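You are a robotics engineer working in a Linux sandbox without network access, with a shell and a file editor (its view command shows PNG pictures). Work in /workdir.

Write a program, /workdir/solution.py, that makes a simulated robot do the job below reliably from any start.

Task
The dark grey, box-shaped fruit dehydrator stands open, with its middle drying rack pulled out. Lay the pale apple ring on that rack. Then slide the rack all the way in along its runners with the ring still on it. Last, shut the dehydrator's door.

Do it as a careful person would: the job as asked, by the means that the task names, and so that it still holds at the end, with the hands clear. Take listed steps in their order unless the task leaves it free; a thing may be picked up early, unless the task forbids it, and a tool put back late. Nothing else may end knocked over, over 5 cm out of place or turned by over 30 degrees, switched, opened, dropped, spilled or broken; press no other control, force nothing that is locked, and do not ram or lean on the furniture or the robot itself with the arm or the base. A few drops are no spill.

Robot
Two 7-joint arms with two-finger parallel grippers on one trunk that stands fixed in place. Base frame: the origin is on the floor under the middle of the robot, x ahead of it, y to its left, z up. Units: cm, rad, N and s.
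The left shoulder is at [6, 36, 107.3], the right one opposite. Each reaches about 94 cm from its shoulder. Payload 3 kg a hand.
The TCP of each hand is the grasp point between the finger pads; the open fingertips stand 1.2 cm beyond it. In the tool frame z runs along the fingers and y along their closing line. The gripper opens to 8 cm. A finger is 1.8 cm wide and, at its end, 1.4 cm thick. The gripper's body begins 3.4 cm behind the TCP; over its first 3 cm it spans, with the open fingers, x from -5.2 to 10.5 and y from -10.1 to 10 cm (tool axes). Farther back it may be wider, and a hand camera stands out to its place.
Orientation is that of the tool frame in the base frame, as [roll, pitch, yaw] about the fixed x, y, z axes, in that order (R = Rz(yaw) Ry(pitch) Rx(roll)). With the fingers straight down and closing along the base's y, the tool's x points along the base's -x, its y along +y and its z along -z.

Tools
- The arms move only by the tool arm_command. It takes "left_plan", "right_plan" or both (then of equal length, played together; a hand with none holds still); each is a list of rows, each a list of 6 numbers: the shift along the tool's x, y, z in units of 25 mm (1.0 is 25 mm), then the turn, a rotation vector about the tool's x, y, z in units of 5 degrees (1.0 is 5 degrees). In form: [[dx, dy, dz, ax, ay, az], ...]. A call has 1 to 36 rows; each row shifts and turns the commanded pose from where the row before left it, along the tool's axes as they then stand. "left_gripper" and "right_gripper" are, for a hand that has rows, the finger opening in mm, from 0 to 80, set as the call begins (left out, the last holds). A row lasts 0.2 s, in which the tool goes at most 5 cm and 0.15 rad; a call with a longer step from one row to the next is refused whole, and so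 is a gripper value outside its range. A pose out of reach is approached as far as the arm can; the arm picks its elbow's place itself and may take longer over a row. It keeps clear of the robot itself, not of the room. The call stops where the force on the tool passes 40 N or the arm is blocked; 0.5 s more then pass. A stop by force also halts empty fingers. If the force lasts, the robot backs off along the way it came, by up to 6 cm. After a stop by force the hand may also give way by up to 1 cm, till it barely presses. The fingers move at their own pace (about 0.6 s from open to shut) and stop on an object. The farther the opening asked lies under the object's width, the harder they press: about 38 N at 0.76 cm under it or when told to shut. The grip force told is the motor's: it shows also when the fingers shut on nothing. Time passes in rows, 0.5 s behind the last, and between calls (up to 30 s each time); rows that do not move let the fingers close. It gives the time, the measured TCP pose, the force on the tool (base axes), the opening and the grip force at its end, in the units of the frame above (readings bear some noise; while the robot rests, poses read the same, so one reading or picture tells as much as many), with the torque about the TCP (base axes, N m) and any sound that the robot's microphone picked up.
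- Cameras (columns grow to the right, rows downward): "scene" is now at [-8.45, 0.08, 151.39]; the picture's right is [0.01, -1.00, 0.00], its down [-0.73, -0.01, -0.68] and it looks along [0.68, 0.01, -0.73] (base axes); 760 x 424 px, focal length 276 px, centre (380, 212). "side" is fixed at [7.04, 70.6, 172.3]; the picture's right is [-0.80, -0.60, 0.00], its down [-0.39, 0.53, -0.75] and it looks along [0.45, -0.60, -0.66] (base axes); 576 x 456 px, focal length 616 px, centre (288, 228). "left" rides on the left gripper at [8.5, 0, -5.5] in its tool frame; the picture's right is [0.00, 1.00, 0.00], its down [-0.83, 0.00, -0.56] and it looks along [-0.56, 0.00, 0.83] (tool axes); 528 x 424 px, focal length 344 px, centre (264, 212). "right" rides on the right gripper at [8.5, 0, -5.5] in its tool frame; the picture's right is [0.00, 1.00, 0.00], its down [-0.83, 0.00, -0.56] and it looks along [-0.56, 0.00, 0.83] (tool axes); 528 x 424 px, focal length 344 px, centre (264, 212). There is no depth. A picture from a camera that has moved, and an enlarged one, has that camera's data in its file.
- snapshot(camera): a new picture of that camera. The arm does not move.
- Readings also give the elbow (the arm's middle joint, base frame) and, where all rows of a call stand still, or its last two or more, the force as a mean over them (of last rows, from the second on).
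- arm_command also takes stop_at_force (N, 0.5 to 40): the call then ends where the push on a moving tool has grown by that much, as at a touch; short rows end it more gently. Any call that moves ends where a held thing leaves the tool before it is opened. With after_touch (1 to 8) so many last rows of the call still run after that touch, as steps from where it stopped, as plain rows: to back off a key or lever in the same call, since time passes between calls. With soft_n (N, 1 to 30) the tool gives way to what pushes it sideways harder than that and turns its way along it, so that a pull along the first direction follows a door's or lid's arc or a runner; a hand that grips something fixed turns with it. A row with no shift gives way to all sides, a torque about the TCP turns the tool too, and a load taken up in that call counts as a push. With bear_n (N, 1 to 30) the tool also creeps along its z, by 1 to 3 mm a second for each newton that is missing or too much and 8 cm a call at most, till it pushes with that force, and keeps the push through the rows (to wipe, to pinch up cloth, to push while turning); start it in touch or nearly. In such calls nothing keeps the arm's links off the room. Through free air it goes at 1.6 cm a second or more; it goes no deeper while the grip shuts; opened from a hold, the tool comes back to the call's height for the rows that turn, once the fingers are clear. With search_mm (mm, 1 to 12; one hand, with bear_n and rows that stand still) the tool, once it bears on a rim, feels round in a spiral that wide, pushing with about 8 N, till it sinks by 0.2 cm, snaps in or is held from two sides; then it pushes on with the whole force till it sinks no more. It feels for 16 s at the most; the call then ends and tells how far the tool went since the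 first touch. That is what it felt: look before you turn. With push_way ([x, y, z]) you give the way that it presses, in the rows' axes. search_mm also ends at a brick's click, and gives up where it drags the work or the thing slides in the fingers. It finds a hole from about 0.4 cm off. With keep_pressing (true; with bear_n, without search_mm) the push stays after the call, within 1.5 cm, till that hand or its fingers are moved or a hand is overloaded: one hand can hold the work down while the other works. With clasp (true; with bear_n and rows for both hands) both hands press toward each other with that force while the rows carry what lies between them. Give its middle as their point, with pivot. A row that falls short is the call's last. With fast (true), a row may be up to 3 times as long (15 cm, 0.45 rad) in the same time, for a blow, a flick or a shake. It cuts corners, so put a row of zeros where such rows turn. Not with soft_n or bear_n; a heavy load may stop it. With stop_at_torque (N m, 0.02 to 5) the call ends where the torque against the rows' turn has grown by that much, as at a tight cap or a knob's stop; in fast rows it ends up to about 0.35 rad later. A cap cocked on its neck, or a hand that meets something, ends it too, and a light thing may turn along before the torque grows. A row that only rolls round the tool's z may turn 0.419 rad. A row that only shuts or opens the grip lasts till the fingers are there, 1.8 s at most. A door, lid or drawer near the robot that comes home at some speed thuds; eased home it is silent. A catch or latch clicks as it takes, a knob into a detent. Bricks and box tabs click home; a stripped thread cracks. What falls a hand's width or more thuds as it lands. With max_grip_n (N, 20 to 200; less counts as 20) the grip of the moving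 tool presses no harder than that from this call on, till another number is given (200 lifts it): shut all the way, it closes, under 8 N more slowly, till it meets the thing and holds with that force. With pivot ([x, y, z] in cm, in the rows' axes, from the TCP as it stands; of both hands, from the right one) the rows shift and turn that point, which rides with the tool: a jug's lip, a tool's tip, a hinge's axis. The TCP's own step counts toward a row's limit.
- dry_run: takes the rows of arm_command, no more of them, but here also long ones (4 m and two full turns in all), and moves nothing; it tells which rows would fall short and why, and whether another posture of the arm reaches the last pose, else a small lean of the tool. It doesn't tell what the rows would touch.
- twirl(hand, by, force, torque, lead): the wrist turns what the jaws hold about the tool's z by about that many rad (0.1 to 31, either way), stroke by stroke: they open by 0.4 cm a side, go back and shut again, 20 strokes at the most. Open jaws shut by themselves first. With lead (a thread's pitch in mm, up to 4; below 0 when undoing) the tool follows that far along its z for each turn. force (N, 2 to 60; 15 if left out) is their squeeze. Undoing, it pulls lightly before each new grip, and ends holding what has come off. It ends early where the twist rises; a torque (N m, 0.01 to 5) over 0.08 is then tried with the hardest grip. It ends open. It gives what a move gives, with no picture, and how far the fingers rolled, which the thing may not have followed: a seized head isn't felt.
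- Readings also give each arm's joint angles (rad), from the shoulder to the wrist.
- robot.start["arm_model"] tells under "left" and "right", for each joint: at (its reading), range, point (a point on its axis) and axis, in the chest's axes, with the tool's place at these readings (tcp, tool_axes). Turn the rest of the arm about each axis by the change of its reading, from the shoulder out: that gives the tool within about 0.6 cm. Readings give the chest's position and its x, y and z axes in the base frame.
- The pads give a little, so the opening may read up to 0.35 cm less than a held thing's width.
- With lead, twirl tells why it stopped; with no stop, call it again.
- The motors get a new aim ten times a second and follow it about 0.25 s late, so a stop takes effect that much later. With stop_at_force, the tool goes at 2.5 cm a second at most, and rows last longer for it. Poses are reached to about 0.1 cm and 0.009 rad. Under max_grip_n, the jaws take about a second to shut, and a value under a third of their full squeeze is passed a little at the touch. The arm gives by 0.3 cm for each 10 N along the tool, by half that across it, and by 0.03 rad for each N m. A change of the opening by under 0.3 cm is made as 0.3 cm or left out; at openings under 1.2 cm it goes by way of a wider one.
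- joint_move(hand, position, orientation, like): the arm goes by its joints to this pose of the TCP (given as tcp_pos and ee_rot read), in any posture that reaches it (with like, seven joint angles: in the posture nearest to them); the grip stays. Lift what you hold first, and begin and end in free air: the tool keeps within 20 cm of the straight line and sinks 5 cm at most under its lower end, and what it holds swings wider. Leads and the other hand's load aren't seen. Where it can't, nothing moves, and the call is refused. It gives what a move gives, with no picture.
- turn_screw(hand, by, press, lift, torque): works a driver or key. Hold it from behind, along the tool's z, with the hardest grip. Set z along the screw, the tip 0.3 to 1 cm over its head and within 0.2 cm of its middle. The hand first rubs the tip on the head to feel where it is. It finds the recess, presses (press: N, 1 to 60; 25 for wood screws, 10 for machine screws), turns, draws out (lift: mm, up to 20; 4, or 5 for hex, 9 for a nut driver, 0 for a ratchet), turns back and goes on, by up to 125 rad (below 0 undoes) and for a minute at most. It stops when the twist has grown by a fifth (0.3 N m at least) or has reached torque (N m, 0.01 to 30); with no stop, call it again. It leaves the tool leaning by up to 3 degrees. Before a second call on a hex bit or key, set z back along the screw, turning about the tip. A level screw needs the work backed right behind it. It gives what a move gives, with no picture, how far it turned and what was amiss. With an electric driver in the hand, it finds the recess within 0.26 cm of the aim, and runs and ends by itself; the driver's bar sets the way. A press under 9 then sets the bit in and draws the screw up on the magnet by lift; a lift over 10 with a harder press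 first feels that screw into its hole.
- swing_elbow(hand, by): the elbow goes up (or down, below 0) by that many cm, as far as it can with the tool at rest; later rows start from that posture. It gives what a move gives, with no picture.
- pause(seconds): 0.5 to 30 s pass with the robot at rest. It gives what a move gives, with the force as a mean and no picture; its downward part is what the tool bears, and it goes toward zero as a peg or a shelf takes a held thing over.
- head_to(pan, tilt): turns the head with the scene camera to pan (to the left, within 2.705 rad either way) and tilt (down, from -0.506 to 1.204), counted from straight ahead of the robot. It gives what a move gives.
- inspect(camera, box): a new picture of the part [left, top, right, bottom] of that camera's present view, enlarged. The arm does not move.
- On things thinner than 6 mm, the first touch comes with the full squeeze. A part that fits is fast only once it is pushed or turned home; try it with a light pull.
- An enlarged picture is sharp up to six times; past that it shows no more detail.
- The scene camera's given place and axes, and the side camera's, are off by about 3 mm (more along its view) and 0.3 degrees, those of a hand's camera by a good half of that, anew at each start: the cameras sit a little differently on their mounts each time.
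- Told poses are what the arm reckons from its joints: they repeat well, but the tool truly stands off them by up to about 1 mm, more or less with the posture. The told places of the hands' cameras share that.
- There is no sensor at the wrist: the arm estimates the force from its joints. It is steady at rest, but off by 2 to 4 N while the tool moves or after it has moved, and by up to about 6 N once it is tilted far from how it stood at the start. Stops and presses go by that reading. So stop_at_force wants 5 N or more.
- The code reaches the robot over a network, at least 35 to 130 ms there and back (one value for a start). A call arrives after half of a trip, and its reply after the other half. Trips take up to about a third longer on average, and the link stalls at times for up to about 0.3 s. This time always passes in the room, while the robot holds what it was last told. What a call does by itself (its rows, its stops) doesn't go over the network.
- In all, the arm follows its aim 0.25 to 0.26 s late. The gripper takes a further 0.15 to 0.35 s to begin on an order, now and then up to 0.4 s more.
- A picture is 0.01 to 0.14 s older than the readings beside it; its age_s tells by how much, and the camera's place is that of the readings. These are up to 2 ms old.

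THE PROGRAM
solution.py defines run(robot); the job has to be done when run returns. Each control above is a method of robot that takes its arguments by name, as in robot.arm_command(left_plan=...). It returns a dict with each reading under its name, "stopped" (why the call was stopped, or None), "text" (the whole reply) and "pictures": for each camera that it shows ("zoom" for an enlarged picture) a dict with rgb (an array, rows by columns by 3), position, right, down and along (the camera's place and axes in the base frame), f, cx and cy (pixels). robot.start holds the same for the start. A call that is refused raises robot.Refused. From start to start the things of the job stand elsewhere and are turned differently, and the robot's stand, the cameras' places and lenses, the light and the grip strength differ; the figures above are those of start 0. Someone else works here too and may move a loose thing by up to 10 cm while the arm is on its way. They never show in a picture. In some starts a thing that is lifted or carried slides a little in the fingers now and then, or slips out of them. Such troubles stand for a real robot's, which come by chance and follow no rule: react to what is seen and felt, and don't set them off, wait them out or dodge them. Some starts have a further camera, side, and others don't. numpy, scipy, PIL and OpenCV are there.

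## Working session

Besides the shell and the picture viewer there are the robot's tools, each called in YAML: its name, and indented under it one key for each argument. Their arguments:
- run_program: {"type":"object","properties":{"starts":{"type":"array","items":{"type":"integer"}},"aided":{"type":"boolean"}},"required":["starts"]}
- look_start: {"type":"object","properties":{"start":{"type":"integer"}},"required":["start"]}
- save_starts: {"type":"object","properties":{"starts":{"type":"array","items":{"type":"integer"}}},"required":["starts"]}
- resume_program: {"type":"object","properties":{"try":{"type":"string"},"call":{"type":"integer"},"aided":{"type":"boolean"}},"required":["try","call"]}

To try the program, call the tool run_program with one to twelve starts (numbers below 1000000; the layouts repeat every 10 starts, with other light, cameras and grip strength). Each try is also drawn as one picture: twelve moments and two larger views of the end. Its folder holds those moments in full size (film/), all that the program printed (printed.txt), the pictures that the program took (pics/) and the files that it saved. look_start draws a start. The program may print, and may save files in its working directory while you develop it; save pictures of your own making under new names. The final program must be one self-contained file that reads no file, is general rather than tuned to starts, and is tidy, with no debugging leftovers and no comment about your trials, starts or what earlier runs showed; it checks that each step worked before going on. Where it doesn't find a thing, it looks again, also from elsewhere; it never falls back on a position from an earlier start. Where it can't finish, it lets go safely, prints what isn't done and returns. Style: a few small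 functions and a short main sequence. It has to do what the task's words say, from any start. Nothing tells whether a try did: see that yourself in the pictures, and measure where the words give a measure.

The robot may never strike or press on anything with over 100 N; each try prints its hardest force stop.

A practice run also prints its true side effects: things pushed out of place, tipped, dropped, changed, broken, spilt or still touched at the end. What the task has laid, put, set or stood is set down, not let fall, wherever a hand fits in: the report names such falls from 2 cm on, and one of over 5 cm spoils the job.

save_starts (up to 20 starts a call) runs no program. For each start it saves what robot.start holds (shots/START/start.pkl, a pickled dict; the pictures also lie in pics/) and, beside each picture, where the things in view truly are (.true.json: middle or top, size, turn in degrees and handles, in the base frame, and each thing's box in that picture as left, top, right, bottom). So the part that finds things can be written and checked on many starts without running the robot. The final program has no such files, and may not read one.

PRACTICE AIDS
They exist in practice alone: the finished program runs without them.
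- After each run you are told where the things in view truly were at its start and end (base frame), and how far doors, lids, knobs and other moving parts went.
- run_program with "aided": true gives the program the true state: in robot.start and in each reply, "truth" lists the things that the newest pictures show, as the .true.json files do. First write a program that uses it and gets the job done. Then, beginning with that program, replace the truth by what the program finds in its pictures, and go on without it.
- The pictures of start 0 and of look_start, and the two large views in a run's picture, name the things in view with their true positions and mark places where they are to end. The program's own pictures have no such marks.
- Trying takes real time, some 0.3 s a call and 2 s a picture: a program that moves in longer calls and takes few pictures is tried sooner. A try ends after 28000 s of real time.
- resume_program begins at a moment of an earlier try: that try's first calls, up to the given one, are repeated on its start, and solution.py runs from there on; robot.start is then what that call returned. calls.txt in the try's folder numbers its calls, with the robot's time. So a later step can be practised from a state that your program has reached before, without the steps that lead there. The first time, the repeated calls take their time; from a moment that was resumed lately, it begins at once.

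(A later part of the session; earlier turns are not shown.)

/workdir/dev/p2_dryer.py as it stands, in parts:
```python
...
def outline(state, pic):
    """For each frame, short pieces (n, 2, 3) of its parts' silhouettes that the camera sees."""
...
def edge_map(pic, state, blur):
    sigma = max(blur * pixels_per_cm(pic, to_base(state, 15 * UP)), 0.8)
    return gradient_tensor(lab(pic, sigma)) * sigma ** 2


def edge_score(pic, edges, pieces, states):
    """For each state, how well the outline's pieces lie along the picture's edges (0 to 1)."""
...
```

```bash
cd /workdir && ls dev && cat dev/build.sh && cat dev/p2_dryer.py && cat dev/t_rough.py
```

```text
a1.py
a2.py
a3.py
bak
bak2
base.py
build.sh
calib.py
core.py
cycles.py
dbg.py
drop.py
fake.py
headset.py
hold.py
kin.py
lg.sh
loop.py
mont.py
overlay.py
p1_head.py
p2_dryer.py
p3_ring.py
p4_arm.py
p5_bot.py
p6_steps.py
ringset.py
show.py
sm.py
sub.py
t2.py
t_arm.py
t_dryer.py
t_head.py
t_ring.py
t_ring2.py
t_ring3.py
t_ring4.py
t_ring5.py
t_rough.py
cd /workdir; cat dev/p[1-6]_*.py > dev/core.py
if [ "$1" = dbg ]; then cat dev/core.py dev/dbg.py > solution.py; else cp dev/core.py solution.py; fi


# ---------------------------------------------------------------- seeing the dehydrator

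def gradient_tensor(image):
    """Per pixel: the sums over the channels of gx*gx, gx*gy and gy*gy."""
    gy, gx = np.gradient(np.atleast_3d(image), axis=(0, 1))
    return np.dstack([(gx * gx).sum(2), (gx * gy).sum(2), (gy * gy).sum(2)])


def rough_states(pic):
    """For each worktop height, the state that best covers a speckled rack and a dark top."""
    colour = lab(pic, 0.8)
    xx, xy, yy = cv2.split(cv2.GaussianBlur(gradient_tensor(colour[..., 0]), (0, 0), 3))
    rough = np.sqrt(np.maximum((xx + yy) / 2 - np.hypot((xx - yy) / 2, xy), 0))
    colour = lab(pic, 2)
    grey = np.clip((22 - np.hypot(colour[..., 1], colour[..., 2])) / 10, 0, 1)
    speckled = grey * np.clip(rough / 1.2 - 0.4, 0, 1) * np.clip(colour[..., 0] / 15 - 1.5, 0, 1)
    dark = grey * np.clip((55 - colour[..., 0]) / 15, 0, 1) * np.clip(1.5 - rough, 0, 1)
    rack = grid([-14, -11, -5, 1], [-12, -9, 0, 9, 12], [RACK_TOP])
    around = np.r_[grid([-19], np.linspace(-12, 12, 5), [RACK_TOP]), grid([-12, -5], [-16.5, 16.5], [RACK_TOP])]
    top = grid([3, 16, 30], [-13, 0, 13], [DRYER_TOP])
    found = []
    for height in range(74, 99, 6):
        states = grid(np.arange(30, 105, 2.5), np.arange(-65, 66, 2.5), [height],
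                      np.radians(np.arange(-72, 73, 9)), [18], [np.radians(110)])
        cover = [sample(image, project(pic, to_base(states[:, None], points))).mean(1)
                 for image, points in ((speckled, rack), (speckled, around), (dark, top))]
        found.append(states[np.argmax(2 * cover[0] - cover[1] + cover[2])])
    return found


def hidden(state, points, eye):
    """Which points the dehydrator's solid parts hide from the eye."""
    blocked = np.zeros(len(points), bool)
    for frame, low, high in (PARTS[name] for name in ("head", "case", "rack", "door")):
        start = to_part(state, points, frame)
        way = to_part(state, eye, frame) - start + 1e-9
        way /= np.linalg.norm(way, axis=1, keepdims=True)
        hits = (np.array([low, high])[:, None] - start) / way
        enter, leave = hits.min(0).max(1), hits.max(0).min(1)
        blocked |= (leave > enter + 0.05) & (leave > 2.0)
    return blocked


def outline(state, pic):
    """For each frame, short pieces (n, 2, 3) of its parts' silhouettes that the camera sees."""
    pieces = {"body": [], "rack": [], "door": []}
    for name in ("head", "case", "rack", "tab", "door", "window"):
        frame, *bounds = PARTS[name]
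        eye = to_part(state, pic["position"], frame)
        facing = [eye < bounds[0], eye > bounds[1]]
        for k, a, b in product(range(3), (0, 1), (0, 1)):
            i, j = (k + 1) % 3, (k + 2) % 3
            if facing[a][i] != facing[b][j]:
                for along in np.arange(bounds[0][k] + 0.7, bounds[1][k] - 0.7, 1.0):
                    piece = np.zeros((2, 3))
                    piece[:, i], piece[:, j], piece[:, k] = bounds[a][i], bounds[b][j], (along, along + 0.1)
                    pieces[frame].append(piece)
    for frame, found in pieces.items():
        found = np.array(found)
        points = to_base(state, found[:, 0], frame)
        pieces[frame] = found[in_view(pic, points) & ~hidden(state, points, pic["position"])]
    return pieces


def edge_map(pic, state, blur):
    sigma = max(blur * pixels_per_cm(pic, to_base(state, 15 * UP)), 0.8)
    return gradient_tensor(lab(pic, sigma)) * sigma ** 2


def edge_score(pic, edges, pieces, states):
    """For each state, how well the outline's pieces lie along the picture's edges (0 to 1)."""
    ends = np.hstack([to_base(states[:, None, None], part, frame) for frame, part in pieces.items()])
    if ends.shape[1] < 10:
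        return np.zeros(len(states))
    ends = project(pic, ends)
    way = ends[:, :, 1] - ends[:, :, 0]
    u, v = np.moveaxis(way / (np.linalg.norm(way, axis=2, keepdims=True) + 1e-9), 2, 0)
    xx, xy, yy = np.moveaxis(sample(edges, ends[:, :, 0]), 2, 0)
    across = np.sqrt(np.abs(v * v * xx - 2 * u * v * xy + u * u * yy))
    along = np.sqrt(np.abs(u * u * xx + 2 * u * v * xy + v * v * yy))
    return (np.maximum(across - 2 * along, 0) / (across + 4)).mean(1)


def fit_dryer(pic, state, spread):
    """The state near this one whose outline fits the picture best, and how well it does."""
    for blur, share in ((1.0, 1.0), (0.45, 0.35), (0.2, 0.12)):
        score = partial(edge_score, pic, edge_map(pic, state, blur), outline(state, pic))
        state = climb(score, state, np.multiply(spread, share), 9)
    return state, score(state[None])[0]


def scan_joint(pic, state, index):
    """The state with the rack (OUT) or the door (SWING) where in its whole travel it fits the picture."""
    frame, values = ("rack", np.arange(0, 20.5, 0.25)) if index == OUT else ("door", np.arange(0, 2, 0.02))
    edges, states = edge_map(pic, state, 0.25), changed(state, index, values)
    scores = np.array([edge_score(pic, edges, {frame: outline(s, pic)[frame]}, s[None])[0] for s in states])
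    if index == OUT:  # seen from above, the rack below fits as well as this one partly drawn out
        return states[np.argmax(scores > 0.7 * scores.max())]
    return states[scores.argmax()]
import sys; sys.path.insert(0,'dev')
from t_head import *
from core import *
def job(a):
    s,k=a; pic=aug(load(F[s]),k,s); t=truth(s)
    colour=lab(pic,0.8)
    xx,xy,yy=cv2.split(cv2.GaussianBlur(gradient_tensor(colour[...,0]),(0,0),3))
    rough=np.sqrt(np.maximum((xx+yy)/2-np.hypot((xx-yy)/2,xy),0))
    colour=lab(pic,2); L=colour[...,0]; ch=np.hypot(colour[...,1],colour[...,2])
    rack=grid([-14,-11,-5,1],[-12,-9,0,9,12],[RACK_TOP]); around=np.r_[grid([-19],np.linspace(-12,12,5),[RACK_TOP]),grid([-12,-5],[-16.5,16.5],[RACK_TOP])]; top=grid([3,16,30],[-13,0,13],[DRYER_TOP])
    states=grid(np.arange(30,105,2.5),np.arange(-65,66,2.5),[86],np.radians(np.arange(-72,73,9)),[18],[np.radians(110)])
    px=[project(pic,to_base(states[:,None],p)) for p in (rack,around,top)]; out=[]
    for grey in (np.clip((22-ch)/10,0,1),np.clip((20+.25*L-ch)/10,0,1),np.ones_like(L)):
        sp=grey*np.clip(rough/1.2-.4,0,1)*np.clip(L/15-1.5,0,1); dark=grey*np.clip((55-L)/15,0,1)*np.clip(1.5-rough,0,1)
        cover=2*sample(sp,px[0]).mean(1)-sample(sp,px[1]).mean(1)+sample(dark,px[2]).mean(1)
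        o=np.argsort(-cover)[:2000]; likely=states[o]; cand=[likely[0]]
        e=edge_score(pic,edge_map(pic,likely[0],1.0),outline(likely[0],pic),likely)
        cand+=[likely[e[:300].argmax()],likely[e.argmax()],likely[(cover[o]+5*e).argmax()],likely[(cover[o]+12*e).argmax()]]
        out.append([np.linalg.norm((c-t)[:2])<4.5 and abs(c[3]-t[3])<.17 for c in cand])
    return out
if __name__=='__main__':
    for k in (0,1,2,3):
        R=np.array(Pool(2).map(job,[(s,k) for s in F],1)); print('aug',k,'misses',(~R).sum(0).tolist(),flush=True)
```

```bash
cd /workdir && cat dev/p1_head.py && cat dev/t_head.py dev/headset.py dev/sub.py
```

```text
"""Lay the apple ring on the dehydrator's middle rack, slide the rack in and shut the door.

Lengths are in cm, angles in rad. The dehydrator's own frame has its origin at the foot of
the middle of its front, with x into it, y to its left and z up. Its state is the vector
(x, y, z, yaw, how far the rack is out, how far the door is open). A key of a route is
(x, y, z, heading, lean) of the tool, followed by the rack's and the door's state there.
"""
from contextlib import suppress
from functools import partial
from itertools import chain, product

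import cv2
import numpy as np
from scipy.spatial.transform import Rotation

OUT, SWING = 4, 5
HANDS = ("left", "right")
UP = np.array([0.0, 0.0, 1.0])
RNG = np.random.default_rng(0)

# The dehydrator as boxes: (what the box moves with, low corner, high corner).
PARTS = {
    "head": ("body", (0, -15, 24.15), (33.5, 15, 30.9)),
    "case": ("body", (1.6, -15, 0), (33.5, 15, 24.15)),
    "dial": ("body", (-2.8, -11, 25.2), (0, -7, 29.2)),
    "rack": ("rack", (2.35, -13.5, 10.05), (29, 13.5, 10.4)),
    "tab": ("rack", (2.0, -4, 10.2), (2.4, 4, 12.3)),
    "door": ("door", (0.2, -29.7, 0.6), (1.35, 0, 23.4)),
    "window": ("door", (0.1, -24.5, 5.8), (0.2, -5.4, 17.6)),
    "knob": ("door", (-3.0, -28.6, 10.1), (0, -25.4, 13.3)),
}
WORKTOP = ("body", (-9, -150, -8), (45, 150, 0))
HINGE = np.array([0.0, 15.0, 0.0])
AJAR = 0.45  # the door is swung this far, then pressed home
RACK_TOP, BOARD_TOP, DRYER_TOP = 10.4, 1.4, 31.0
RING_RADIUS, RING_THICK = 3.3, 0.7
RING_SEEN, DRYER_SEEN = 2.3, 0.22  # least scores that count as seen
# Where a hand looks from: (x, y, z, lean) in the dehydrator's frame.
FRONT_VIEWS = [(-30, -5, 44, 0.2), (-32, -10, 42, 0.2), (-24, 0, 38, 0.2)]
INSIDE_VIEWS = [(-18, 3, 25, 0.5), (-15, 0, 22, 0.5), (-20, -5, 28, 0.4)]
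TABLE_VIEWS = [(-12, 38, 38, 0.2), (-14, 58, 40, 0.2), (-24, 0, 38, 0.2), (-12, -36, 38, 0.2), (0, 32, 40, 0)]

# Spheres round the arm. Forearm: (back from the wrist, inward, radius). Others: (x, y, z, radius) in the tool frame.
FOREARM = [(38, 0, 7.5), (32, 0, 7), (25, 0, 6.3), (19, 3, 6.5), (13, 7, 5.2), (7, 8, 5.2), (0, 8, 5.5), (0, 0, 5.8)]
WRIST = [(8.5, 0, -5.5, 2.2), (-5, 0, -12.5, 3.3), (0, 0, -13, 4.8), (0, 0, -19, 5.2), (0, 0, -25, 5.2)]
TIPS = [(0, 4.4, 0, 1.2), (0, -4.4, 0, 1.2), (2.2, 0, 0, 1.2), (-2.2, 0, 0, 1.2), (0, 0, 0, 1.2)]  # fingers and ring
UNSOUND = 1000  # the cost of a route that cannot be driven


class Trouble(Exception):
    """A step could not be done."""


# ---------------------------------------------------------------- geometry

def stack(*columns):
    return np.stack(np.broadcast_arrays(*columns), -1).astype(float)


def spin(points, angle):
    """Points (..., 3) turned about the vertical."""
    x, y, z = np.moveaxis(np.asarray(points, float), -1, 0)
    c, s = np.cos(angle), np.sin(angle)
    return stack(c * x - s * y, s * x + c * y, z)


def to_base(state, points, frame="body"):
    """Points of the body, the rack or the door in the base frame."""
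    if frame == "rack":
        points = points - state[..., OUT, None] * [1, 0, 0]
    if frame == "door":
        points = spin(points, -state[..., SWING]) + HINGE
    return spin(points, state[..., 3]) + state[..., :3]


def to_part(state, points, frame="body"):
    """The inverse of to_base."""
    points = spin(points - state[..., :3], -state[..., 3])
    if frame == "rack":
        points = points + state[..., OUT, None] * [1, 0, 0]
    if frame == "door":
        points = spin(points - HINGE, state[..., SWING])
    return points


def grid(*axes):
    return np.array(list(product(*axes)), float)


def project(pic, points):
    rel = points - pic["position"]
    depth = np.maximum(rel @ pic["along"], 1e-3)
    return np.stack([pic["cx"] + pic["f"] * (rel @ pic["right"]) / depth,
                     pic["cy"] + pic["f"] * (rel @ pic["down"]) / depth], -1)


def in_view(pic, points):
    pixels = project(pic, points)
    return ((pixels > 0) & (pixels < pic["rgb"].shape[1::-1])).all(-1)


def sample(image, pixels):
    """The image's values at pixels (..., 2); zero outside of it."""
    xy = np.clip(pixels - 0.5, -9, 9999).astype(np.float32).reshape(-1, pixels.shape[-2], 2)
    values = np.concatenate([cv2.remap(image, xy[i:i + 30000], None, cv2.INTER_LINEAR)
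                             for i in range(0, len(xy), 30000)])
    return values.reshape(pixels.shape[:-1] + image.shape[2:])


def lab(pic, blur):
    rgb = cv2.GaussianBlur(pic["rgb"].astype(np.float32) / 255, (0, 0), blur)
    return cv2.cvtColor(rgb, cv2.COLOR_RGB2Lab)


def pixels_per_cm(pic, point):
    return pic["f"] / max((point - pic["position"]) @ pic["along"], 5.0)


def climb(score, guess, spread, rounds, count=300):
    """Cross-entropy search for the highest score near a guess."""
    best, mix = [guess], np.diag(np.asarray(spread, float))
    for _ in range(rounds):
        trials = np.vstack([best[0], guess, guess + RNG.standard_normal((count, len(mix))) @ mix])
        best = trials[np.argsort(-score(trials))[:count // 10]]
        guess = best.mean(0)
        mix = np.linalg.qr(np.vstack([(best - guess) / np.sqrt(1.2 * len(best)), 0.5 * mix]), "r")
    return best[0]
import sys; sys.path.insert(0,'dev')
from headset import *; import core as C
from multiprocessing import Pool
np.set_printoptions(suppress=True,precision=1,linewidth=200)
F=files()
def aug(p,k,seed):
    if k==0: return p
    r=np.random.default_rng(seed*10+k); x=p['rgb'].astype(np.float32)/255
    w=r.uniform(.04,.12)*(1 if k%2 else -1); x=x*np.array([1+w,1+r.uniform(-.04,.04),1-w])*np.exp(r.uniform(-.45,.3))
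    x=cv2.GaussianBlur(x.astype(np.float32),(0,0),r.uniform(.3,1.0))+r.normal(0,r.uniform(0,.02),x.shape)
    return dict(p,rgb=(x.clip(0,1)*255).astype(np.uint8))
def job(a):
    s,k=a; p=aug(load(F[s]),k,s); t=truth(s)
    fits=[C.fit_dryer(p,r,[2,2,2,.08,.5,.08]) for r in C.rough_states(p)]
    ok=[np.linalg.norm((f[0]-t)[:3])<3 and abs(f[0][3]-t[3])<.08 for f in fits]
    good=max([f[1] for f,o in zip(fits,ok) if o],default=0); bad=max([f[1] for f,o in zip(fits,ok) if not o],default=0)
    b=max(fits,key=lambda f:f[1])[0]
    return s,k,sum(ok),good,bad,np.linalg.norm((b-t)[:3]),abs(b[5]-t[5])
if __name__=='__main__':
    R=np.array(Pool(2).map(job,eval(sys.argv[1]),1))
    for k in sorted(set(R[:,1])):
        r=R[R[:,1]==k]; g=r[r[:,3]>r[:,4]]
        print('aug',k,'n',len(r),'wrong',len(r)-len(g),'good q min/5%% %.2f %.2f'%(g[:,3].min(),np.percentile(g[:,3],5)),'bad q max %.2f'%r[:,4].max(),'hits',np.bincount(r[:,2].astype(int)),'err %.1f door %.2f'%(g[:,5].max(),g[:,6].max()))
    print([(int(r[0]),int(r[1]),round(r[3],2),round(r[4],2),round(r[5],1)) for r in R.tolist() if r[3]<=r[4] or r[3]<.28])
import sys,json,glob,pickle,re,numpy as np,cv2
from PIL import Image
def load(f):
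    j=json.load(open(f[:-4]+'.json')); p={k:np.array(v) for k,v in j.items()}; p['rgb']=np.array(Image.open(f).convert('RGB')); return p
def truth(i):
    t=pickle.load(open(f'/workdir/runs/003_start{i%10}/pics.pkl','rb'))['truth']; return np.array([*t['O'][:2],86,t['yaw'],18,np.radians(110)])
def files():
    out={}
    for d in sorted(glob.glob('/workdir/runs/0*_start*')):
        if int(d.split('/')[-1][:3])<6: continue
        fs=[f for f in sorted(glob.glob(d+'/pics/*_scene.png')) if '/000_' not in f]
        if fs and int(fs[0].split('/')[-1][:3])<=6: out[int(d.split('start')[-1])]=fs[0]
    return out
def sub(p,*pairs):
    s=open('/workdir/dev/'+p).read()
    for a,b in pairs:
        assert a in s,a
        s=s.replace(a,b)
    open('/workdir/dev/'+p,'w').write(s)
```

```bash
cd /workdir && cat dev/p3_ring.py dev/p4_arm.py
```

```text
# ---------------------------------------------------------------- seeing the ring

def circle(radius, count):
    return spin([radius, 0, 0], np.arange(count) * 2 * np.pi / count)


def ring_rim(pic, centres, radius, count):
    """Points round the silhouette of discs whose undersides are centred at centres (n, 3)."""
    offsets = circle(radius, count)
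    far_side = (centres - pic["position"]) @ offsets.T > -radius * RING_RADIUS
    return centres[:, None] + offsets + RING_THICK * far_side[..., None] * UP


def ringness(pic, centres):
    """For each place, how plainly an even disc, paler than its ground, shows there: by its rim and by its hole."""
    colour = lab(pic, 0.8)
    tops = centres[:, None] + RING_THICK * UP
    flesh, rim, hole = (sample(colour, project(pic, points)) for points in (
        tops + np.r_[circle(2.6, 12), circle(1.7, 6)], ring_rim(pic, centres, 4.0, 16), tops + circle(0.35, 4)))
    mean = flesh.mean(1, keepdims=True)
    light = mean[:, 0, 0]
    pale = (light > 15) & (np.median((mean - rim) @ [1, -1, 0], 1) > 0.1 * light) & in_view(pic, centres)
    uneven = np.linalg.norm((flesh - mean) * [0.7, 1, 0.3], axis=2).mean(1) + light / 100 + 0.5
    rim, hole = (np.linalg.norm((part - mean) * [0.5, 1, 1], axis=2) for part in (rim, hole))
    return pale * np.array([np.sort(rim)[:, 3], 0.8 * hole.max(1)]) / uneven


def fit_ring(pic, centre):
    """The ring's place from its rim. From close by, its size tells its distance too."""
    view = (centre - pic["position"]) / np.linalg.norm(centre - pic["position"])
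    axes = np.array([[1, 0, 0], [0, 1, 0], 3 * view * (pixels_per_cm(pic, centre) > 8)])
    for blur, spread in ((0.25, 0.4), (0.07, 0.15)):
        colour = lab(pic, max(blur * pixels_per_cm(pic, centre), 0.6))

        def score(shifts):
            inner, outer = (sample(colour, project(pic, ring_rim(pic, centre + shifts @ axes, radius, 48)))
                            for radius in (RING_RADIUS - blur - 0.05, RING_RADIUS + blur + 0.05))
            return np.sqrt(np.linalg.norm(inner - outer, axis=2)).mean(1)
        centre = centre + climb(score, np.zeros(3), [spread] * 3, 8) @ axes
    return centre


def find_ring(pic, dryer, expected=np.inf):
    """The middle of the ring's underside, or None. It may lie on the table, board, rack or dehydrator.

    Where it is expected, a fainter sight of it will do.
    """
    places = [grid(np.arange(-14, 36, 0.4), np.arange(-75, 76, 0.4), [0, BOARD_TOP]),
              grid(np.arange(2, 28, 0.4) - dryer[OUT], np.arange(-14, 14.1, 0.4), [RACK_TOP]),
              grid(np.arange(0, 34, 0.4), np.arange(-15, 15.1, 0.4), [DRYER_TOP])]
    centres = to_base(dryer, np.concatenate(places))
    score = np.concatenate([ringness(pic, part).min(0) for part in np.array_split(centres, 6)])
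    score[np.linalg.norm(centres - expected, axis=1) < 1] *= 1.5
    return fit_ring(pic, centres[score.argmax()]) if score.max() > RING_SEEN else None


def ring_on_rack(pic, dryer):
    """Whether the picture shows the ring lying on the rack."""
    centres = to_base(dryer, grid(np.arange(5, 26, 0.3), np.arange(-11, 11.1, 0.3), [RACK_TOP]), "rack")
    return ringness(pic, centres)[0].max() > RING_SEEN


# ---------------------------------------------------------------- planning routes

def tool_axes(heading, lean):
    """The tool's rotation with level jaws and the fingers leaning from straight down toward the heading."""
    c, s = np.cos(lean), np.sin(lean)
    return np.stack([spin(axis, heading) for axis in (stack(-c, 0, -s), stack(0, 1, 0 * c), stack(s, 0, -c))], -1)


def key(dryer, point, heading, lean, frame="body"):
    """A key from a point and a heading given in one of the dehydrator's frames."""
    heading = heading + dryer[..., 3] - (frame == "door") * dryer[..., SWING]
    return stack(*to_base(dryer, np.asarray(point, float), frame).T, heading, lean, dryer[..., OUT], dryer[..., SWING])


def shifted(keys, back=0.0, up=0.0):
    """Keys drawn back along the fingers and raised."""
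    heading, lean = keys[..., 3], keys[..., 4]
    out = back * np.sin(lean)
    return keys + stack(-out * np.cos(heading), -out * np.sin(heading), back * np.cos(lean) + up, 0, 0, 0, 0)


def changed(dryer, index, value):
    return stack(*(value if i == index else column for i, column in enumerate(dryer.T)))


class Arm:
    """An arm's kinematics, for many postures at once, with spheres that wrap its links."""

    def __init__(self, start, hand):
        model, chest = start["arm_model"][hand], np.array(start["chest axes"])
        self.at, self.limits = np.array(model["at"]), np.array(model["range"]).T
        self.limits[0, 3] = 0.55  # the elbow is straight a little below this
        self.points = np.array(model["point"]) @ chest + start["chest position"]
        self.axes = np.array(model["axis"]) @ chest
        self.tcp = np.array(model["tcp"]) @ chest + start["chest position"]
        self.tool = (np.array(model["tool_axes"]) @ chest).T
        wrist, inward = self.points[4], self.axes[5] * (1 if hand == "right" else -1)
        fore = self.axes[4] * np.sign(self.axes[4] @ (wrist - self.points[3]))
        palm = grid([-5.2, 3.3], np.linspace(-10, 10, 7), [-3.4, -6.4, -9.4], [0])
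        forearm, hand_parts = np.array(FOREARM), np.r_[palm, WRIST, TIPS]
        self.forearm = wrist - forearm[:, :1] * fore + forearm[:, 1:2] * inward
        self.hand = self.tcp + hand_parts[:, :3] @ self.tool.T
        self.radii = np.r_[forearm[:, 2], hand_parts[:, 3]]

    def forward(self, angles):
        """The TCP, the tool's axes, the Jacobian and the spheres' centres."""
        turn, shift = np.tile(np.eye(3), (len(angles), 1, 1)), np.zeros((len(angles), 3))
        points, axes, links = [], [], []
        for point, axis, angle in zip(self.points, self.axes, (angles - self.at).T):
            points.append(turn @ point + shift)
            axes.append(turn @ axis)
            turn = turn @ Rotation.from_rotvec(np.outer(angle, axis)).as_matrix()
            shift = points[-1] - turn @ point
            links.append((turn.transpose(0, 2, 1), shift[:, None]))
        tcp, axes = turn @ self.tcp + shift, np.stack(axes, 1)
        jacobian = np.dstack([np.cross(axes, tcp[:, None] - np.stack(points, 1)) / 100, axes])
        spheres = np.hstack([self.forearm @ links[4][0] + links[4][1], self.hand @ links[6][0] + links[6][1]])
        return tcp, turn @ self.tool, jacobian.transpose(0, 2, 1), spheres

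    def track(self, angles, keys):
        """Least joint motion to the keys: the angles, by how many cm they miss, the spheres' centres."""
        goal = tool_axes(keys[:, 3], keys[:, 4])
        for last in (False, False, True):
            tcp, axes, jacobian, spheres = self.forward(angles)
            twist = np.cross(axes, goal, axis=1).sum(2) / 2
            error = np.c_[(keys[:, :3] - tcp) / 100, twist]
            if last:
                return angles, np.linalg.norm(error * [100, 100, 100, 30, 30, 30], axis=1), spheres
            pull = np.linalg.solve(jacobian @ jacobian.transpose(0, 2, 1) + 2e-4 * np.eye(6), error[..., None])
            angles = np.clip(angles + (jacobian * pull).sum(1).clip(-0.4, 0.4), *(self.limits + [[0.08], [-0.08]]))

    def swivel(self, angles, key, amounts):
        """Postures that hold the tool at the key with the shoulder turned by about these amounts."""
        for _ in range(4):
            angles = self.track(angles + np.outer(amounts / 2, np.eye(7)[0]), key[None])[0]
        return angles


def clearance(dryer, keys, points, boxes):
    """How far points (n, m, 3) are outside of the nearest box, with rack and door as at the keys."""
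    states = changed(changed(dryer, OUT, keys[:, 5]), SWING, keys[:, 6])[:, None]
    local = {frame: to_part(states, points, frame) for frame in ("body", "rack", "door")}
    nearest = np.hypot(points[..., 0] + 16, points[..., 1]) - 8  # the robot's own neck
    for frame, low, high in boxes:
        outside = np.maximum(low - local[frame], local[frame] - high)
        nearest = np.minimum(nearest, np.linalg.norm(outside.clip(0), axis=2) + outside.max(2).clip(None, 0))
    return nearest


def rehearse(arm, angles, dryer, routes, boxes, pushing):
    """For routes (n, keys, 7) begun at angles (n, 7): a cost for tightness and strain, and which can be driven."""
    cost, sound = np.zeros(len(routes)), np.ones(len(routes), bool)
    for first, second in zip(routes.transpose(1, 0, 2), routes.transpose(1, 0, 2)[1:]):
        length = np.linalg.norm((second - first)[:, :5] * [1, 1, 1, 25, 25], axis=1)
        room, miss = np.full((len(routes), len(arm.radii)), np.inf), np.zeros(len(routes))
        for share in np.linspace(0, 1, 2 + int(np.median(length) / 4))[1:]:
            keys, before = first + share * (second - first), angles
            angles, error, spheres = arm.track(angles, keys)
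            room = np.minimum(room, clearance(dryer, keys, spheres, boxes) - arm.radii)
            miss = np.maximum(miss, error)
            cost += 6 * ((angles - before) ** 2).max(1)
        body, tips = room[:, :-len(TIPS)].min(1), room[:, -len(TIPS):].min(1)
        strain = ((0.4 - np.abs(angles[:, None] - arm.limits).min(1)).clip(0) ** 2).sum(1)
        cost += (3.5 - body).clip(0) ** 2 + 8 * miss + 40 * strain
        cost += (2.5 - room[:, -1]).clip(0) ** 2 if pushing else 3 * (3.5 - tips).clip(0) ** 2
        sound &= (body > (0.3 if pushing else 1.2)) & (miss < 0.6)
    return cost, sound


def plan(bot, hand, route, guess, spread, swivel=0.0, avoid=(), pushing=False):
    """Choose the free numbers of route(*numbers) -> (keys, cost) and, within swivel, the first posture.

    Gives the cost (UNSOUND or more if the route cannot be driven), that posture, the keys and the numbers.
    """
    arm, here = bot.arms[hand], bot.key(hand)

    def judge(trials):
        keys, cost = route(*trials.T[1:])
        routes = np.stack(np.broadcast_arrays(here, *keys), 1)
        turn = np.where(np.abs(trials[:, 0]) < 0.35, 0, trials[:, 0].clip(-1.2, 1.2))
        postures = arm.swivel(bot.angles(hand), here, turn)
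        effort, sound = rehearse(arm, postures, bot.dryer, routes, [*PARTS.values(), WORKTOP, *avoid], pushing)
        return cost + effort + 4 * np.abs(turn) + UNSOUND * ~sound, postures, routes[:, 1:]
    best = climb(lambda trials: -judge(trials)[0], np.r_[0, guess], np.r_[swivel, spread], 7, 150)
    return [result[0] for result in judge(best[None])] + [best[1:]]
```

```bash
cd /workdir && cat dev/p5_bot.py dev/p6_steps.py; nproc
```

```text
# ---------------------------------------------------------------- driving the robot

class Bot:
    """The robot with its latest readings and the latest state of the dehydrator."""

    def __init__(self, robot):
        self.robot, self.reading, self.dryer = robot, robot.start, None
        self.arms = {hand: Arm(robot.start, hand) for hand in HANDS}

    def angles(self, hand):
        return np.array(self.reading[hand + "_joint angles"])

    def gap(self, hand):
        return self.reading[hand + "_finger_gap"]

    def axes(self, hand):
        return Rotation.from_euler("xyz", self.reading[hand + "_ee_rot"]).as_matrix()

    def key(self, hand):
        axes = self.axes(hand)
        heading, lean = np.arctan2(-axes[0, 1], axes[1, 1]), np.arctan2(-axes[2, 0], -axes[2, 2])
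        joints = (0, 0) if self.dryer is None else self.dryer[OUT:]
        return np.r_[self.reading[hand + "_tcp_pos"], heading, lean, joints]

    def command(self, hand, rows, **options):
        self.reading = self.robot.arm_command(**{hand + "_plan": rows}, **options)
        return not self.reading["stopped"]

    def follow(self, hand, keys, step=2.5, **options):
        """Move through the keys at step cm a row. False if the move was stopped or fell short."""
        poses = [self.key(hand)]
        for goal in keys:
            way = goal - poses[-1]
            count = int(np.ceil(max(np.linalg.norm(way[:3]) / step, np.linalg.norm(way[3:5]) / 0.09, 1)))
            poses += list(np.linspace(poses[-1], goal, count + 1)[1:])
        poses = np.array(poses)
        axes = np.r_[[self.axes(hand)], tool_axes(poses[1:, 3], poses[1:, 4])]
        shifts = np.einsum("nij,ni->nj", axes[:-1], np.diff(poses[:, :3], axis=0))
        turns = Rotation.from_matrix(axes[:-1].transpose(0, 2, 1) @ axes[1:]).as_rotvec(degrees=True)
        rows = np.c_[shifts / 2.5, turns / 5].tolist()
        done = all(self.command(hand, rows[i:i + 36], **options) for i in range(0, len(rows), 36))
        return done and np.linalg.norm((self.key(hand) - poses[-1])[:3]) < 1.5

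    def move(self, hand, keys, step=2.5, **options):
        if not self.follow(hand, keys, step, **options):
            raise Trouble(f"the {hand} hand did not get where it was sent")

    def touch(self, hand, goal, force, step):
        """Creep toward the goal. True if something was felt on the way."""
        self.follow(hand, [goal], step, stop_at_force=force)
        return bool(self.reading["stopped"])

    def jaws(self, hand, mm):
        """Open or shut the fingers gently."""
        if abs(self.gap(hand) - mm / 10) > 0.2:
            self.command(hand, [[0.0] * 6] * 6, max_grip_n=20, **{hand + "_gripper": mm})

    def take_posture(self, hand, angles):
        """Swing the elbow to about this posture of the present pose."""
        self.reading = self.robot.joint_move(hand=hand, position=list(self.reading[hand + "_tcp_pos"]),
                                             orientation=list(self.reading[hand + "_ee_rot"]), like=angles.tolist())
        now, wanted = self.arms[hand].forward(np.array([self.angles(hand), angles]))[3][:, 0, 2]
        if wanted < now - 1.5:
            self.reading = self.robot.swing_elbow(hand=hand, by=float(wanted - now))

    def picture(self, camera):
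        return self.robot.snapshot(camera=camera)["pictures"][camera]


def park(bot):
    """Bring the hands high up to their own sides, out of the head camera's view."""
    for hand, side in zip(HANDS, (1, -1)):
        here = bot.key(hand)
        rest = np.r_[32, 50 * side, 130, 0, 0, here[5:]]

        def route(x, y, z):
            return [here + stack(x, y, np.abs(z), 0, 0, 0, 0), rest], (x * x + y * y + z * z) / 200
        if np.linalg.norm(here - rest) > 2:
            bot.move(hand, [rest] if bot.dryer is None else plan(bot, hand, route, [0] * 3, [10] * 3)[2], step=3)


def prepare(bot, route, guess, spread, **options):
    """Park, plan the route for both hands and get the better one ready. Gives that hand and the keys."""
    park(bot)
    for swivel in (0.7, 0.0, 1.0, 0.0, 1.0, 0.0):
        plans = {hand: plan(bot, hand, route, guess, spread, swivel, **options) for hand in HANDS}
        hand = min(plans, key=lambda name: plans[name][0])
        cost, posture, keys, numbers = plans[hand]
        if cost < UNSOUND:
            if np.abs(posture - bot.angles(hand)).max() < 0.1:
                return hand, list(keys)
            bot.take_posture(hand, posture)
            guess = numbers
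    raise Trouble("no arm has a clear way there")


# ---------------------------------------------------------------- looking for things

def head_picture(bot, pan):
    park(bot)
    bot.reading = bot.robot.head_to(pan=float(pan), tilt=0.7)
    return bot.picture("scene")


def hand_pictures(bot, views):
    """Pictures by either hand from about these views, as far as they can be reached."""
    for *point, lean in views:
        def route(x, y, z, heading):
            view = key(bot.dryer, np.add(point, stack(x, y, z)), heading, lean)
            return [view], (x * x + y * y + z * z) / 8 + 8 * heading ** 2
        with suppress(Trouble):
            hand, keys = prepare(bot, route, [0, 0, 0, 0], [3, 3, 2, 0.2])
            bot.move(hand, keys, step=3, **{hand + "_gripper": 80})
            yield bot.picture(hand)


def survey(bot, joint=None):
    """Measure the dehydrator from close by; joint names a part that may be anywhere. Gives the picture."""
    for doubt, pic in enumerate(hand_pictures(bot, FRONT_VIEWS), 1):
        guess = bot.dryer if joint is None else scan_joint(pic, bot.dryer, joint)
        state, quality = fit_dryer(pic, guess, np.multiply([1, 1, 1, 0.03, 0.4, 0.02], doubt))
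        if quality > DRYER_SEEN:
            bot.dryer = state
            return pic
    raise Trouble("the dehydrator could not be made out from close by")


def find_dryer(bot):
    for pan in (0.0, 0.5, -0.5):
        pic = head_picture(bot, pan)
        fits = [fit_dryer(pic, state, [2, 2, 2, 0.08, 0.5, 0.08]) for state in rough_states(pic)]
        state, quality = max(fits, key=lambda fit: fit[1])
        if quality > DRYER_SEEN:
            bot.dryer = state
            return survey(bot)
    raise Trouble("the dehydrator was not found")


def table_pictures(bot):
    """Several rounds of pictures that may show the ring: from the head, then from over the table."""
    for _ in range(4):
        yield head_picture(bot, np.arctan2(*to_base(bot.dryer, 1.5 * HINGE)[1::-1]))
        yield from hand_pictures(bot, TABLE_VIEWS)


# ---------------------------------------------------------------- laying the ring

def ring_route(dryer, ring, on_rack, blocked):
    """Keys: high over the ring, close over it, grasp, lifted, across the door if need be, over its place, laid.

    The ring stays over the table or the rack as far as it can. Blocked headings are shunned.
    """
    x, y, z = to_part(dryer, ring)

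    def route(heading, lean, lay_heading, lay_x, lay_y, cross_x, cross_z, cross_lean):
        lean, lay_heading = lean.clip(0, 0.5), lay_heading.clip(-0.8, 0.8)
        lay_x, lay_y = lay_x.clip(8, 12), lay_y.clip(-6, 6)
        tip = 1.2 * np.cos(lean) + 0.9 * np.sin(lean)
        grasp = key(dryer, stack(x, y, z + tip), heading, lean)
        lay = key(dryer, stack(lay_x, lay_y, RACK_TOP + tip), lay_heading, lean, "rack")
        across = [key(dryer, stack(cross_x, y, np.maximum(cross_z, z + 5)), heading, cross_lean),
                  key(dryer, stack(lay_x, lay_y, cross_z - 2), lay_heading, cross_lean, "rack")]
        keys = [shifted(grasp, back=max(24 - z, 12)), shifted(grasp, back=8), grasp, shifted(grasp, up=3),
                *([] if on_rack else across), shifted(lay, up=1.8), lay]
        cost = 25 * lean ** 2 + 8 * (cross_lean - lean) ** 2 + (lay_y ** 2 + (cross_z - 27) ** 2 / 2) / 20
        cost += cross_x.clip(None, 0) ** 2 / 4
        return keys, cost + sum(40 * np.cos(grasp[:, 3] - other) ** 8 for other in blocked)
    return route


def close_in(bot, hand, keys, ring):
    """Come down over the ring, looking again at each stop. Gives the grasp key, or None if the ring is gone."""
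    high, close, grasp = keys
    drift = np.zeros(7)
    for stops in ([high], [close], [shifted(grasp, back=6), shifted(grasp, up=2)]):
        guard = {} if stops[0] is high else {"stop_at_force": 8}
        if not bot.follow(hand, stops + drift, **guard):
            return None
        seen = find_ring(bot.picture(hand), bot.dryer, ring + drift[:3])
        if seen is None or np.linalg.norm((seen - ring)[:2] - drift[:2]) > (2 if guard else 3.5):
            return None
        drift[:3] = seen - ring
    return grasp + drift


def holding(bot, hand):
    """Whether the ring is between the fingers. A grip that has gone slack is shut anew."""
    if bot.reading[hand + "_grasp_force"] < 3:
        bot.jaws(hand, 25)
    return bot.gap(hand) > RING_RADIUS


def grip_ring(bot, hand, grasp, blocked):
    """Feel for the surface under the ring and shut on its rim. A heading that doesn't get down is noted."""
    bot.move(hand, [shifted(grasp, up=1.8)], step=1)
    bot.touch(hand, shifted(grasp, up=-0.9), force=6, step=0.25)
    if bot.key(hand)[2] > grasp[2] + 0.55:
        blocked.append(grasp[3])
        return False
    bot.move(hand, [shifted(bot.key(hand), up=0.08)])
    bot.jaws(hand, 25)
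    return -1.1 < bot.gap(hand) - 2 * RING_RADIUS < 0.3


def carry_ring(bot, hand, keys):
    """Take the ring through the keys and set it down at the last. False if it is lost or had to go back."""
    trail = [bot.key(hand)]
    for stop in keys[:-1]:
        arrived = bot.follow(hand, [stop], step=3)
        if not holding(bot, hand):
            return False
        if not arrived:
            bot.follow(hand, trail[::-1], step=1)
            return False
        trail.append(stop)
    bot.touch(hand, shifted(keys[-1], up=-1.2), force=6, step=0.3)
    return holding(bot, hand)


def move_ring(bot, ring, on_rack, blocked):
    """One try at bringing the ring to the rack. Gives whether it was set down, and the hand's last picture."""
    x, y, _ = to_part(bot.dryer, ring)
    clutter = ("body", (x + 3, max(y + 9, 50), 0), (90, 120, 32))  # other things may stand beyond the ring
    hand, keys = prepare(bot, ring_route(bot.dryer, ring, on_rack, blocked), [0, 0.15, -0.2, 8, 1, -2, 33, 0.3],
                         [1.1, 0.2, 0.4, 1, 2, 3, 3, 0.2], avoid=[clutter])
    bot.jaws(hand, 80)
    grasp = close_in(bot, hand, keys[:3], ring)
    laid = (grasp is not None and grip_ring(bot, hand, grasp, blocked)
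            and carry_ring(bot, hand, [shifted(grasp, up=3), *keys[4:]]))
    bot.jaws(hand, 80)
    here = bot.key(hand)
    if here[2] < bot.dryer[2] + 20:
        bot.move(hand, [shifted(here, up=2), shifted(here, back=8, up=2)], step=1.5)
    return laid, bot.picture(hand)


def lay_ring(bot):
    """Bring the ring to the rack. If it slips onto the rack, it is laid anew where the hand fits there."""
    tries, blocked, laid = 15, [], False
    for pic in table_pictures(bot):
        while (ring := find_ring(pic, bot.dryer)) is not None:
            on_rack = ring_on_rack(pic, bot.dryer)
            if on_rack and laid:
                return
            if not tries:
                raise Trouble("the apple ring could not be brought to the rack")
            tries -= 1
            try:
                laid, pic = move_ring(bot, ring, on_rack, blocked)
            except Trouble:
                if not on_rack:
                    break
                print("The apple ring slipped onto the rack and could not be laid anew")
                return
    raise Trouble("the apple ring was not found within reach")


# ---------------------------------------------------------------- rack and door

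def fingertip_reach(heading, lean):
    """How far the shut fingertips stand ahead of the TCP toward an upright face."""
    return (1.2 * np.sin(lean) + 0.9 * np.cos(lean)) * np.cos(heading) + 1.2 * np.abs(np.sin(heading))


def press_home(bot, hand, keys):
    """Push with shut fingers along keys: above, start, ..., near, home, back. True if a stop is felt at home."""
    above, start, *stroke, home, back = keys
    bot.move(hand, [above], step=3, **{hand + "_gripper": 0})
    bot.move(hand, [start], step=2)
    bot.follow(hand, stroke, stop_at_force=12)
    beyond = home + (home - back) * 1.5 / np.linalg.norm(home - back)
    felt = bot.touch(hand, beyond, force=8, step=0.08) and np.linalg.norm((bot.key(hand) - home)[:3]) < 1.5
    bot.move(hand, [bot.key(hand) + back - home], step=1.5)
    return felt


def push_rack(bot):
    """Push the rack in by its tab. True if its stop was felt."""
    dryer = bot.dryer

    def route(heading, first_lean, last_lean):
        def at(out, gap, lean):
            point = stack(PARTS["tab"][1][0] - fingertip_reach(heading, lean) - gap, 0, 11.5)
            return key(changed(dryer, OUT, out), point, heading, lean, "rack")
        start, near = at(dryer[OUT], 3.5, first_lean.clip(0.5)), at(min(1.8, dryer[OUT]), 0, last_lean)
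        keys = [shifted(start, up=16), start, near, at(0, 0, last_lean), at(0, 8, last_lean)]
        return keys, 10 * heading ** 2 + 4 * (first_lean - last_lean) ** 2
    felt = press_home(bot, *prepare(bot, route, [0, 0.9, 1.1], [0.2, 0.2, 0.12], pushing=True))
    bot.dryer = changed(dryer, OUT, 0) if felt else dryer
    return felt


def slide_rack_in(bot):
    survey(bot)
    for _ in range(3):
        felt = push_rack(bot)
        pic = survey(bot, OUT)
        if felt and bot.dryer[OUT] < 0.8:
            if any(ring_on_rack(view, bot.dryer) for view in chain([pic], hand_pictures(bot, INSIDE_VIEWS))):
                return
            raise Trouble("the apple ring is no longer seen on the rack")
    raise Trouble("the rack does not go all the way in")


def swing_door(bot):
    """Swing the door most of the way with the fingers hanging over its top edge."""
    dryer = bot.dryer

    def route(first, last, lean, radius):
        def at(share, gap):
            state = changed(dryer, SWING, dryer[SWING] + share * (AJAR - dryer[SWING]))
            point = stack(-1.3 - gap, -radius.clip(15, 26), 22)
            return key(state, point, first + share * (last - first) + state[SWING], lean, "door")
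        arc = [at(share, 0) for share in np.linspace(0, 1, 7)]
        keys = [shifted(at(0, 4), up=10), at(0, 4), *arc, shifted(arc[-1], up=6)]
        return keys, 4 * lean ** 2 + (radius - 24) ** 2 / 30
    hand, (above, start, *arc, _) = prepare(bot, route, [0, 0, 0, 24], [0.7, 0.7, 0.15, 3], pushing=True)
    bot.move(hand, [above], step=3, **{hand + "_gripper": 0})
    bot.move(hand, [start], step=1.5)
    if bot.follow(hand, arc, stop_at_force=12):
        bot.dryer = changed(dryer, SWING, AJAR)
    bot.move(hand, [shifted(bot.key(hand), up=6)], step=1.5)


def press_door(bot):
    """Press the door shut by the face of its knob. True if its stop was felt."""
    dryer = bot.dryer

    def route(heading, lean):
        def at(swing, gap):
            point = stack(PARTS["knob"][1][0] - fingertip_reach(heading, lean) - gap, -27, 11.9)
            return key(changed(dryer, SWING, swing), point, heading + swing / 2, lean, "door")
        start, near = at(dryer[SWING], 4), min(0.07, dryer[SWING])
        keys = [shifted(start, up=16), start, at((dryer[SWING] + near) / 2, 0), at(near, 0), at(0, 0), at(0, 6)]
        return keys, 20 * heading ** 2 + 10 * (lean - 0.8) ** 2
    felt = press_home(bot, *prepare(bot, route, [0, 0.8], [0.2, 0.15], pushing=True))
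    bot.dryer = changed(dryer, SWING, 0) if felt else dryer
    return felt


def shut_door(bot):
    for _ in range(5):
        felt = swing_door(bot) if bot.dryer[SWING] > AJAR + 0.25 else press_door(bot)
        survey(bot, SWING)
        if felt and bot.dryer[SWING] < 0.04:
            return
    raise Trouble("the door does not shut")


def run(robot):
    bot = Bot(robot)
    steps = [find_dryer, lay_ring, slide_rack_in, shut_door]
    try:
        while steps:
            steps[0](bot)
            steps.pop(0)
    except (Trouble, robot.Refused) as trouble:
        print(f"Not done: {', '.join(step.__name__ for step in steps)}: {trouble}")
    with suppress(Trouble, robot.Refused):
        park(bot)
2
```

```bash
cd /workdir && python3 - <<'E'
import sys; sys.path.insert(0,'dev')
s=open('dev/p2_dryer.py').read()
a=s.index('def rough_states'); b=s.index('def hidden')
old=s[a:b]
s=s[:a]+s[b:]
new=old.replace('''"""For each worktop height, the state that best covers a speckled rack and a dark top."""''','''"""For each worktop height: of the states that cover a speckled rack and a dark top, the best outlined."""''')
new=new.replace("(22 - np.hypot(","(20 + colour[..., 0] / 4 - np.hypot(")
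new=new.replace('''        found.append(states[np.argmax(2 * cover[0] - cover[1] + cover[2])])
''','''        likely = states[np.argsort(cover[1] - 2 * cover[0] - cover[2])[:1500]]
        fit = edge_score(pic, edge_map(pic, likely[0], 1.0), outline(likely[0], pic), likely)
        found.append(likely[fit.argmax()])
''')
k=s.index('def fit_dryer')
s=s[:k]+new+s[k:]
open('dev/p2_dryer.py','w').write(s)
E
sh dev/build.sh; sed -n '/def rough_states/,/def fit_dryer/p' solution.py
export OMP_NUM_THREADS=1; time python3 dev/t_head.py "[(s,k) for s in F for k in (0,1,2)]"
```

```text
def rough_states(pic):
    """For each worktop height: of the states that cover a speckled rack and a dark top, the best outlined."""
    colour = lab(pic, 0.8)
    xx, xy, yy = cv2.split(cv2.GaussianBlur(gradient_tensor(colour[..., 0]), (0, 0), 3))
    rough = np.sqrt(np.maximum((xx + yy) / 2 - np.hypot((xx - yy) / 2, xy), 0))
    colour = lab(pic, 2)
    grey = np.clip((20 + colour[..., 0] / 4 - np.hypot(colour[..., 1], colour[..., 2])) / 10, 0, 1)
    speckled = grey * np.clip(rough / 1.2 - 0.4, 0, 1) * np.clip(colour[..., 0] / 15 - 1.5, 0, 1)
    dark = grey * np.clip((55 - colour[..., 0]) / 15, 0, 1) * np.clip(1.5 - rough, 0, 1)
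    rack = grid([-14, -11, -5, 1], [-12, -9, 0, 9, 12], [RACK_TOP])
    around = np.r_[grid([-19], np.linspace(-12, 12, 5), [RACK_TOP]), grid([-12, -5], [-16.5, 16.5], [RACK_TOP])]
    top = grid([3, 16, 30], [-13, 0, 13], [DRYER_TOP])
    found = []
    for height in range(74, 99, 6):
        states = grid(np.arange(30, 105, 2.5), np.arange(-65, 66, 2.5), [height],
                      np.radians(np.arange(-72, 73, 9)), [18], [np.radians(110)])
        cover = [sample(image, project(pic, to_base(states[:, None], points))).mean(1)
                 for image, points in ((speckled, rack), (speckled, around), (dark, top))]
        likely = states[np.argsort(cover[1] - 2 * cover[0] - cover[2])[:1500]]
        fit = edge_score(pic, edge_map(pic, likely[0], 1.0), outline(likely[0], pic), likely)
        found.append(likely[fit.argmax()])
    return found


def fit_dryer(pic, state, spread):
Still running in the background as job /tmp/bash_jobs.1000/f15fd4ea1c2b (pid 6722).
```

```bash
cd /workdir && tail -n 8 /tmp/bash_jobs.1000/f15fd4ea1c2b/stdout; cat /tmp/bash_jobs.1000/f15fd4ea1c2b/stderr
```

```text
    return found


def fit_dryer(pic, state, spread):
aug 0.0 n 62 wrong 0 good q min/5% 0.28 0.30 bad q max 0.29 hits [ 0  2 15 29 15  1] err 2.4 door 0.01
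aug 1.0 n 62 wrong 0 good q min/5% 0.19 0.22 bad q max 0.28 hits [ 0  5  8 34 14  1] err 2.8 door 0.04
aug 2.0 n 62 wrong 0 good q min/5% 0.19 0.21 bad q max 0.30 hits [ 0  4 13 20 23  2] err 2.2 door 0.01
[(16, 1, 0.23, 0.18, 0.9), (16, 2, 0.27, 0.18, 0.1), (18, 1, 0.21, 0.14, 1.5), (18, 2, 0.22, 0.13, 1.2), (19, 1, 0.26, 0.17, 0.6), (19, 2, 0.21, 0.11, 0.6), (26, 2, 0.25, 0.19, 1.7), (28, 1, 0.22, 0.17, 1.8), (28, 2, 0.25, 0.19, 1.6), (6, 2, 0.27, 0.18, 1.6), (8, 1, 0.27, 0.21, 2.2), (8, 2, 0.2, 0.13, 2.1), (36, 1, 0.25, 0.2, 1.9), (36, 2, 0.25, 0.13, 0.7), (38, 1, 0.25, 0.21, 1.6), (38, 2, 0.26, 0.16, 0.9), (41, 1, 0.28, 0.16, 2.7), (41, 2, 0.27, 0.12, 1.1), (51, 1, 0.24, 0.15, 2.8), (53, 2, 0.26, 0.11, 0.3), (56, 1, 0.19, 0.16, 0.7), (58, 1, 0.22, 0.15, 1.4), (58, 2, 0.21, 0.12, 1.3), (59, 1, 0.26, 0.12, 0.9), (59, 2, 0.25, 0.11, 1.4), (71, 2, 0.26, 0.12, 0.5), (66, 2, 0.23, 0.17, 1.4), (68, 1, 0.24, 0.2, 1.3), (68, 2, 0.19, 0.13, 1.0), (69, 1, 0.26, 0.13, 0.8), (69, 2, 0.27, 0.12, 0.6)]

real	9m48.057s
user	16m58.891s
sys	0m17.971s
```

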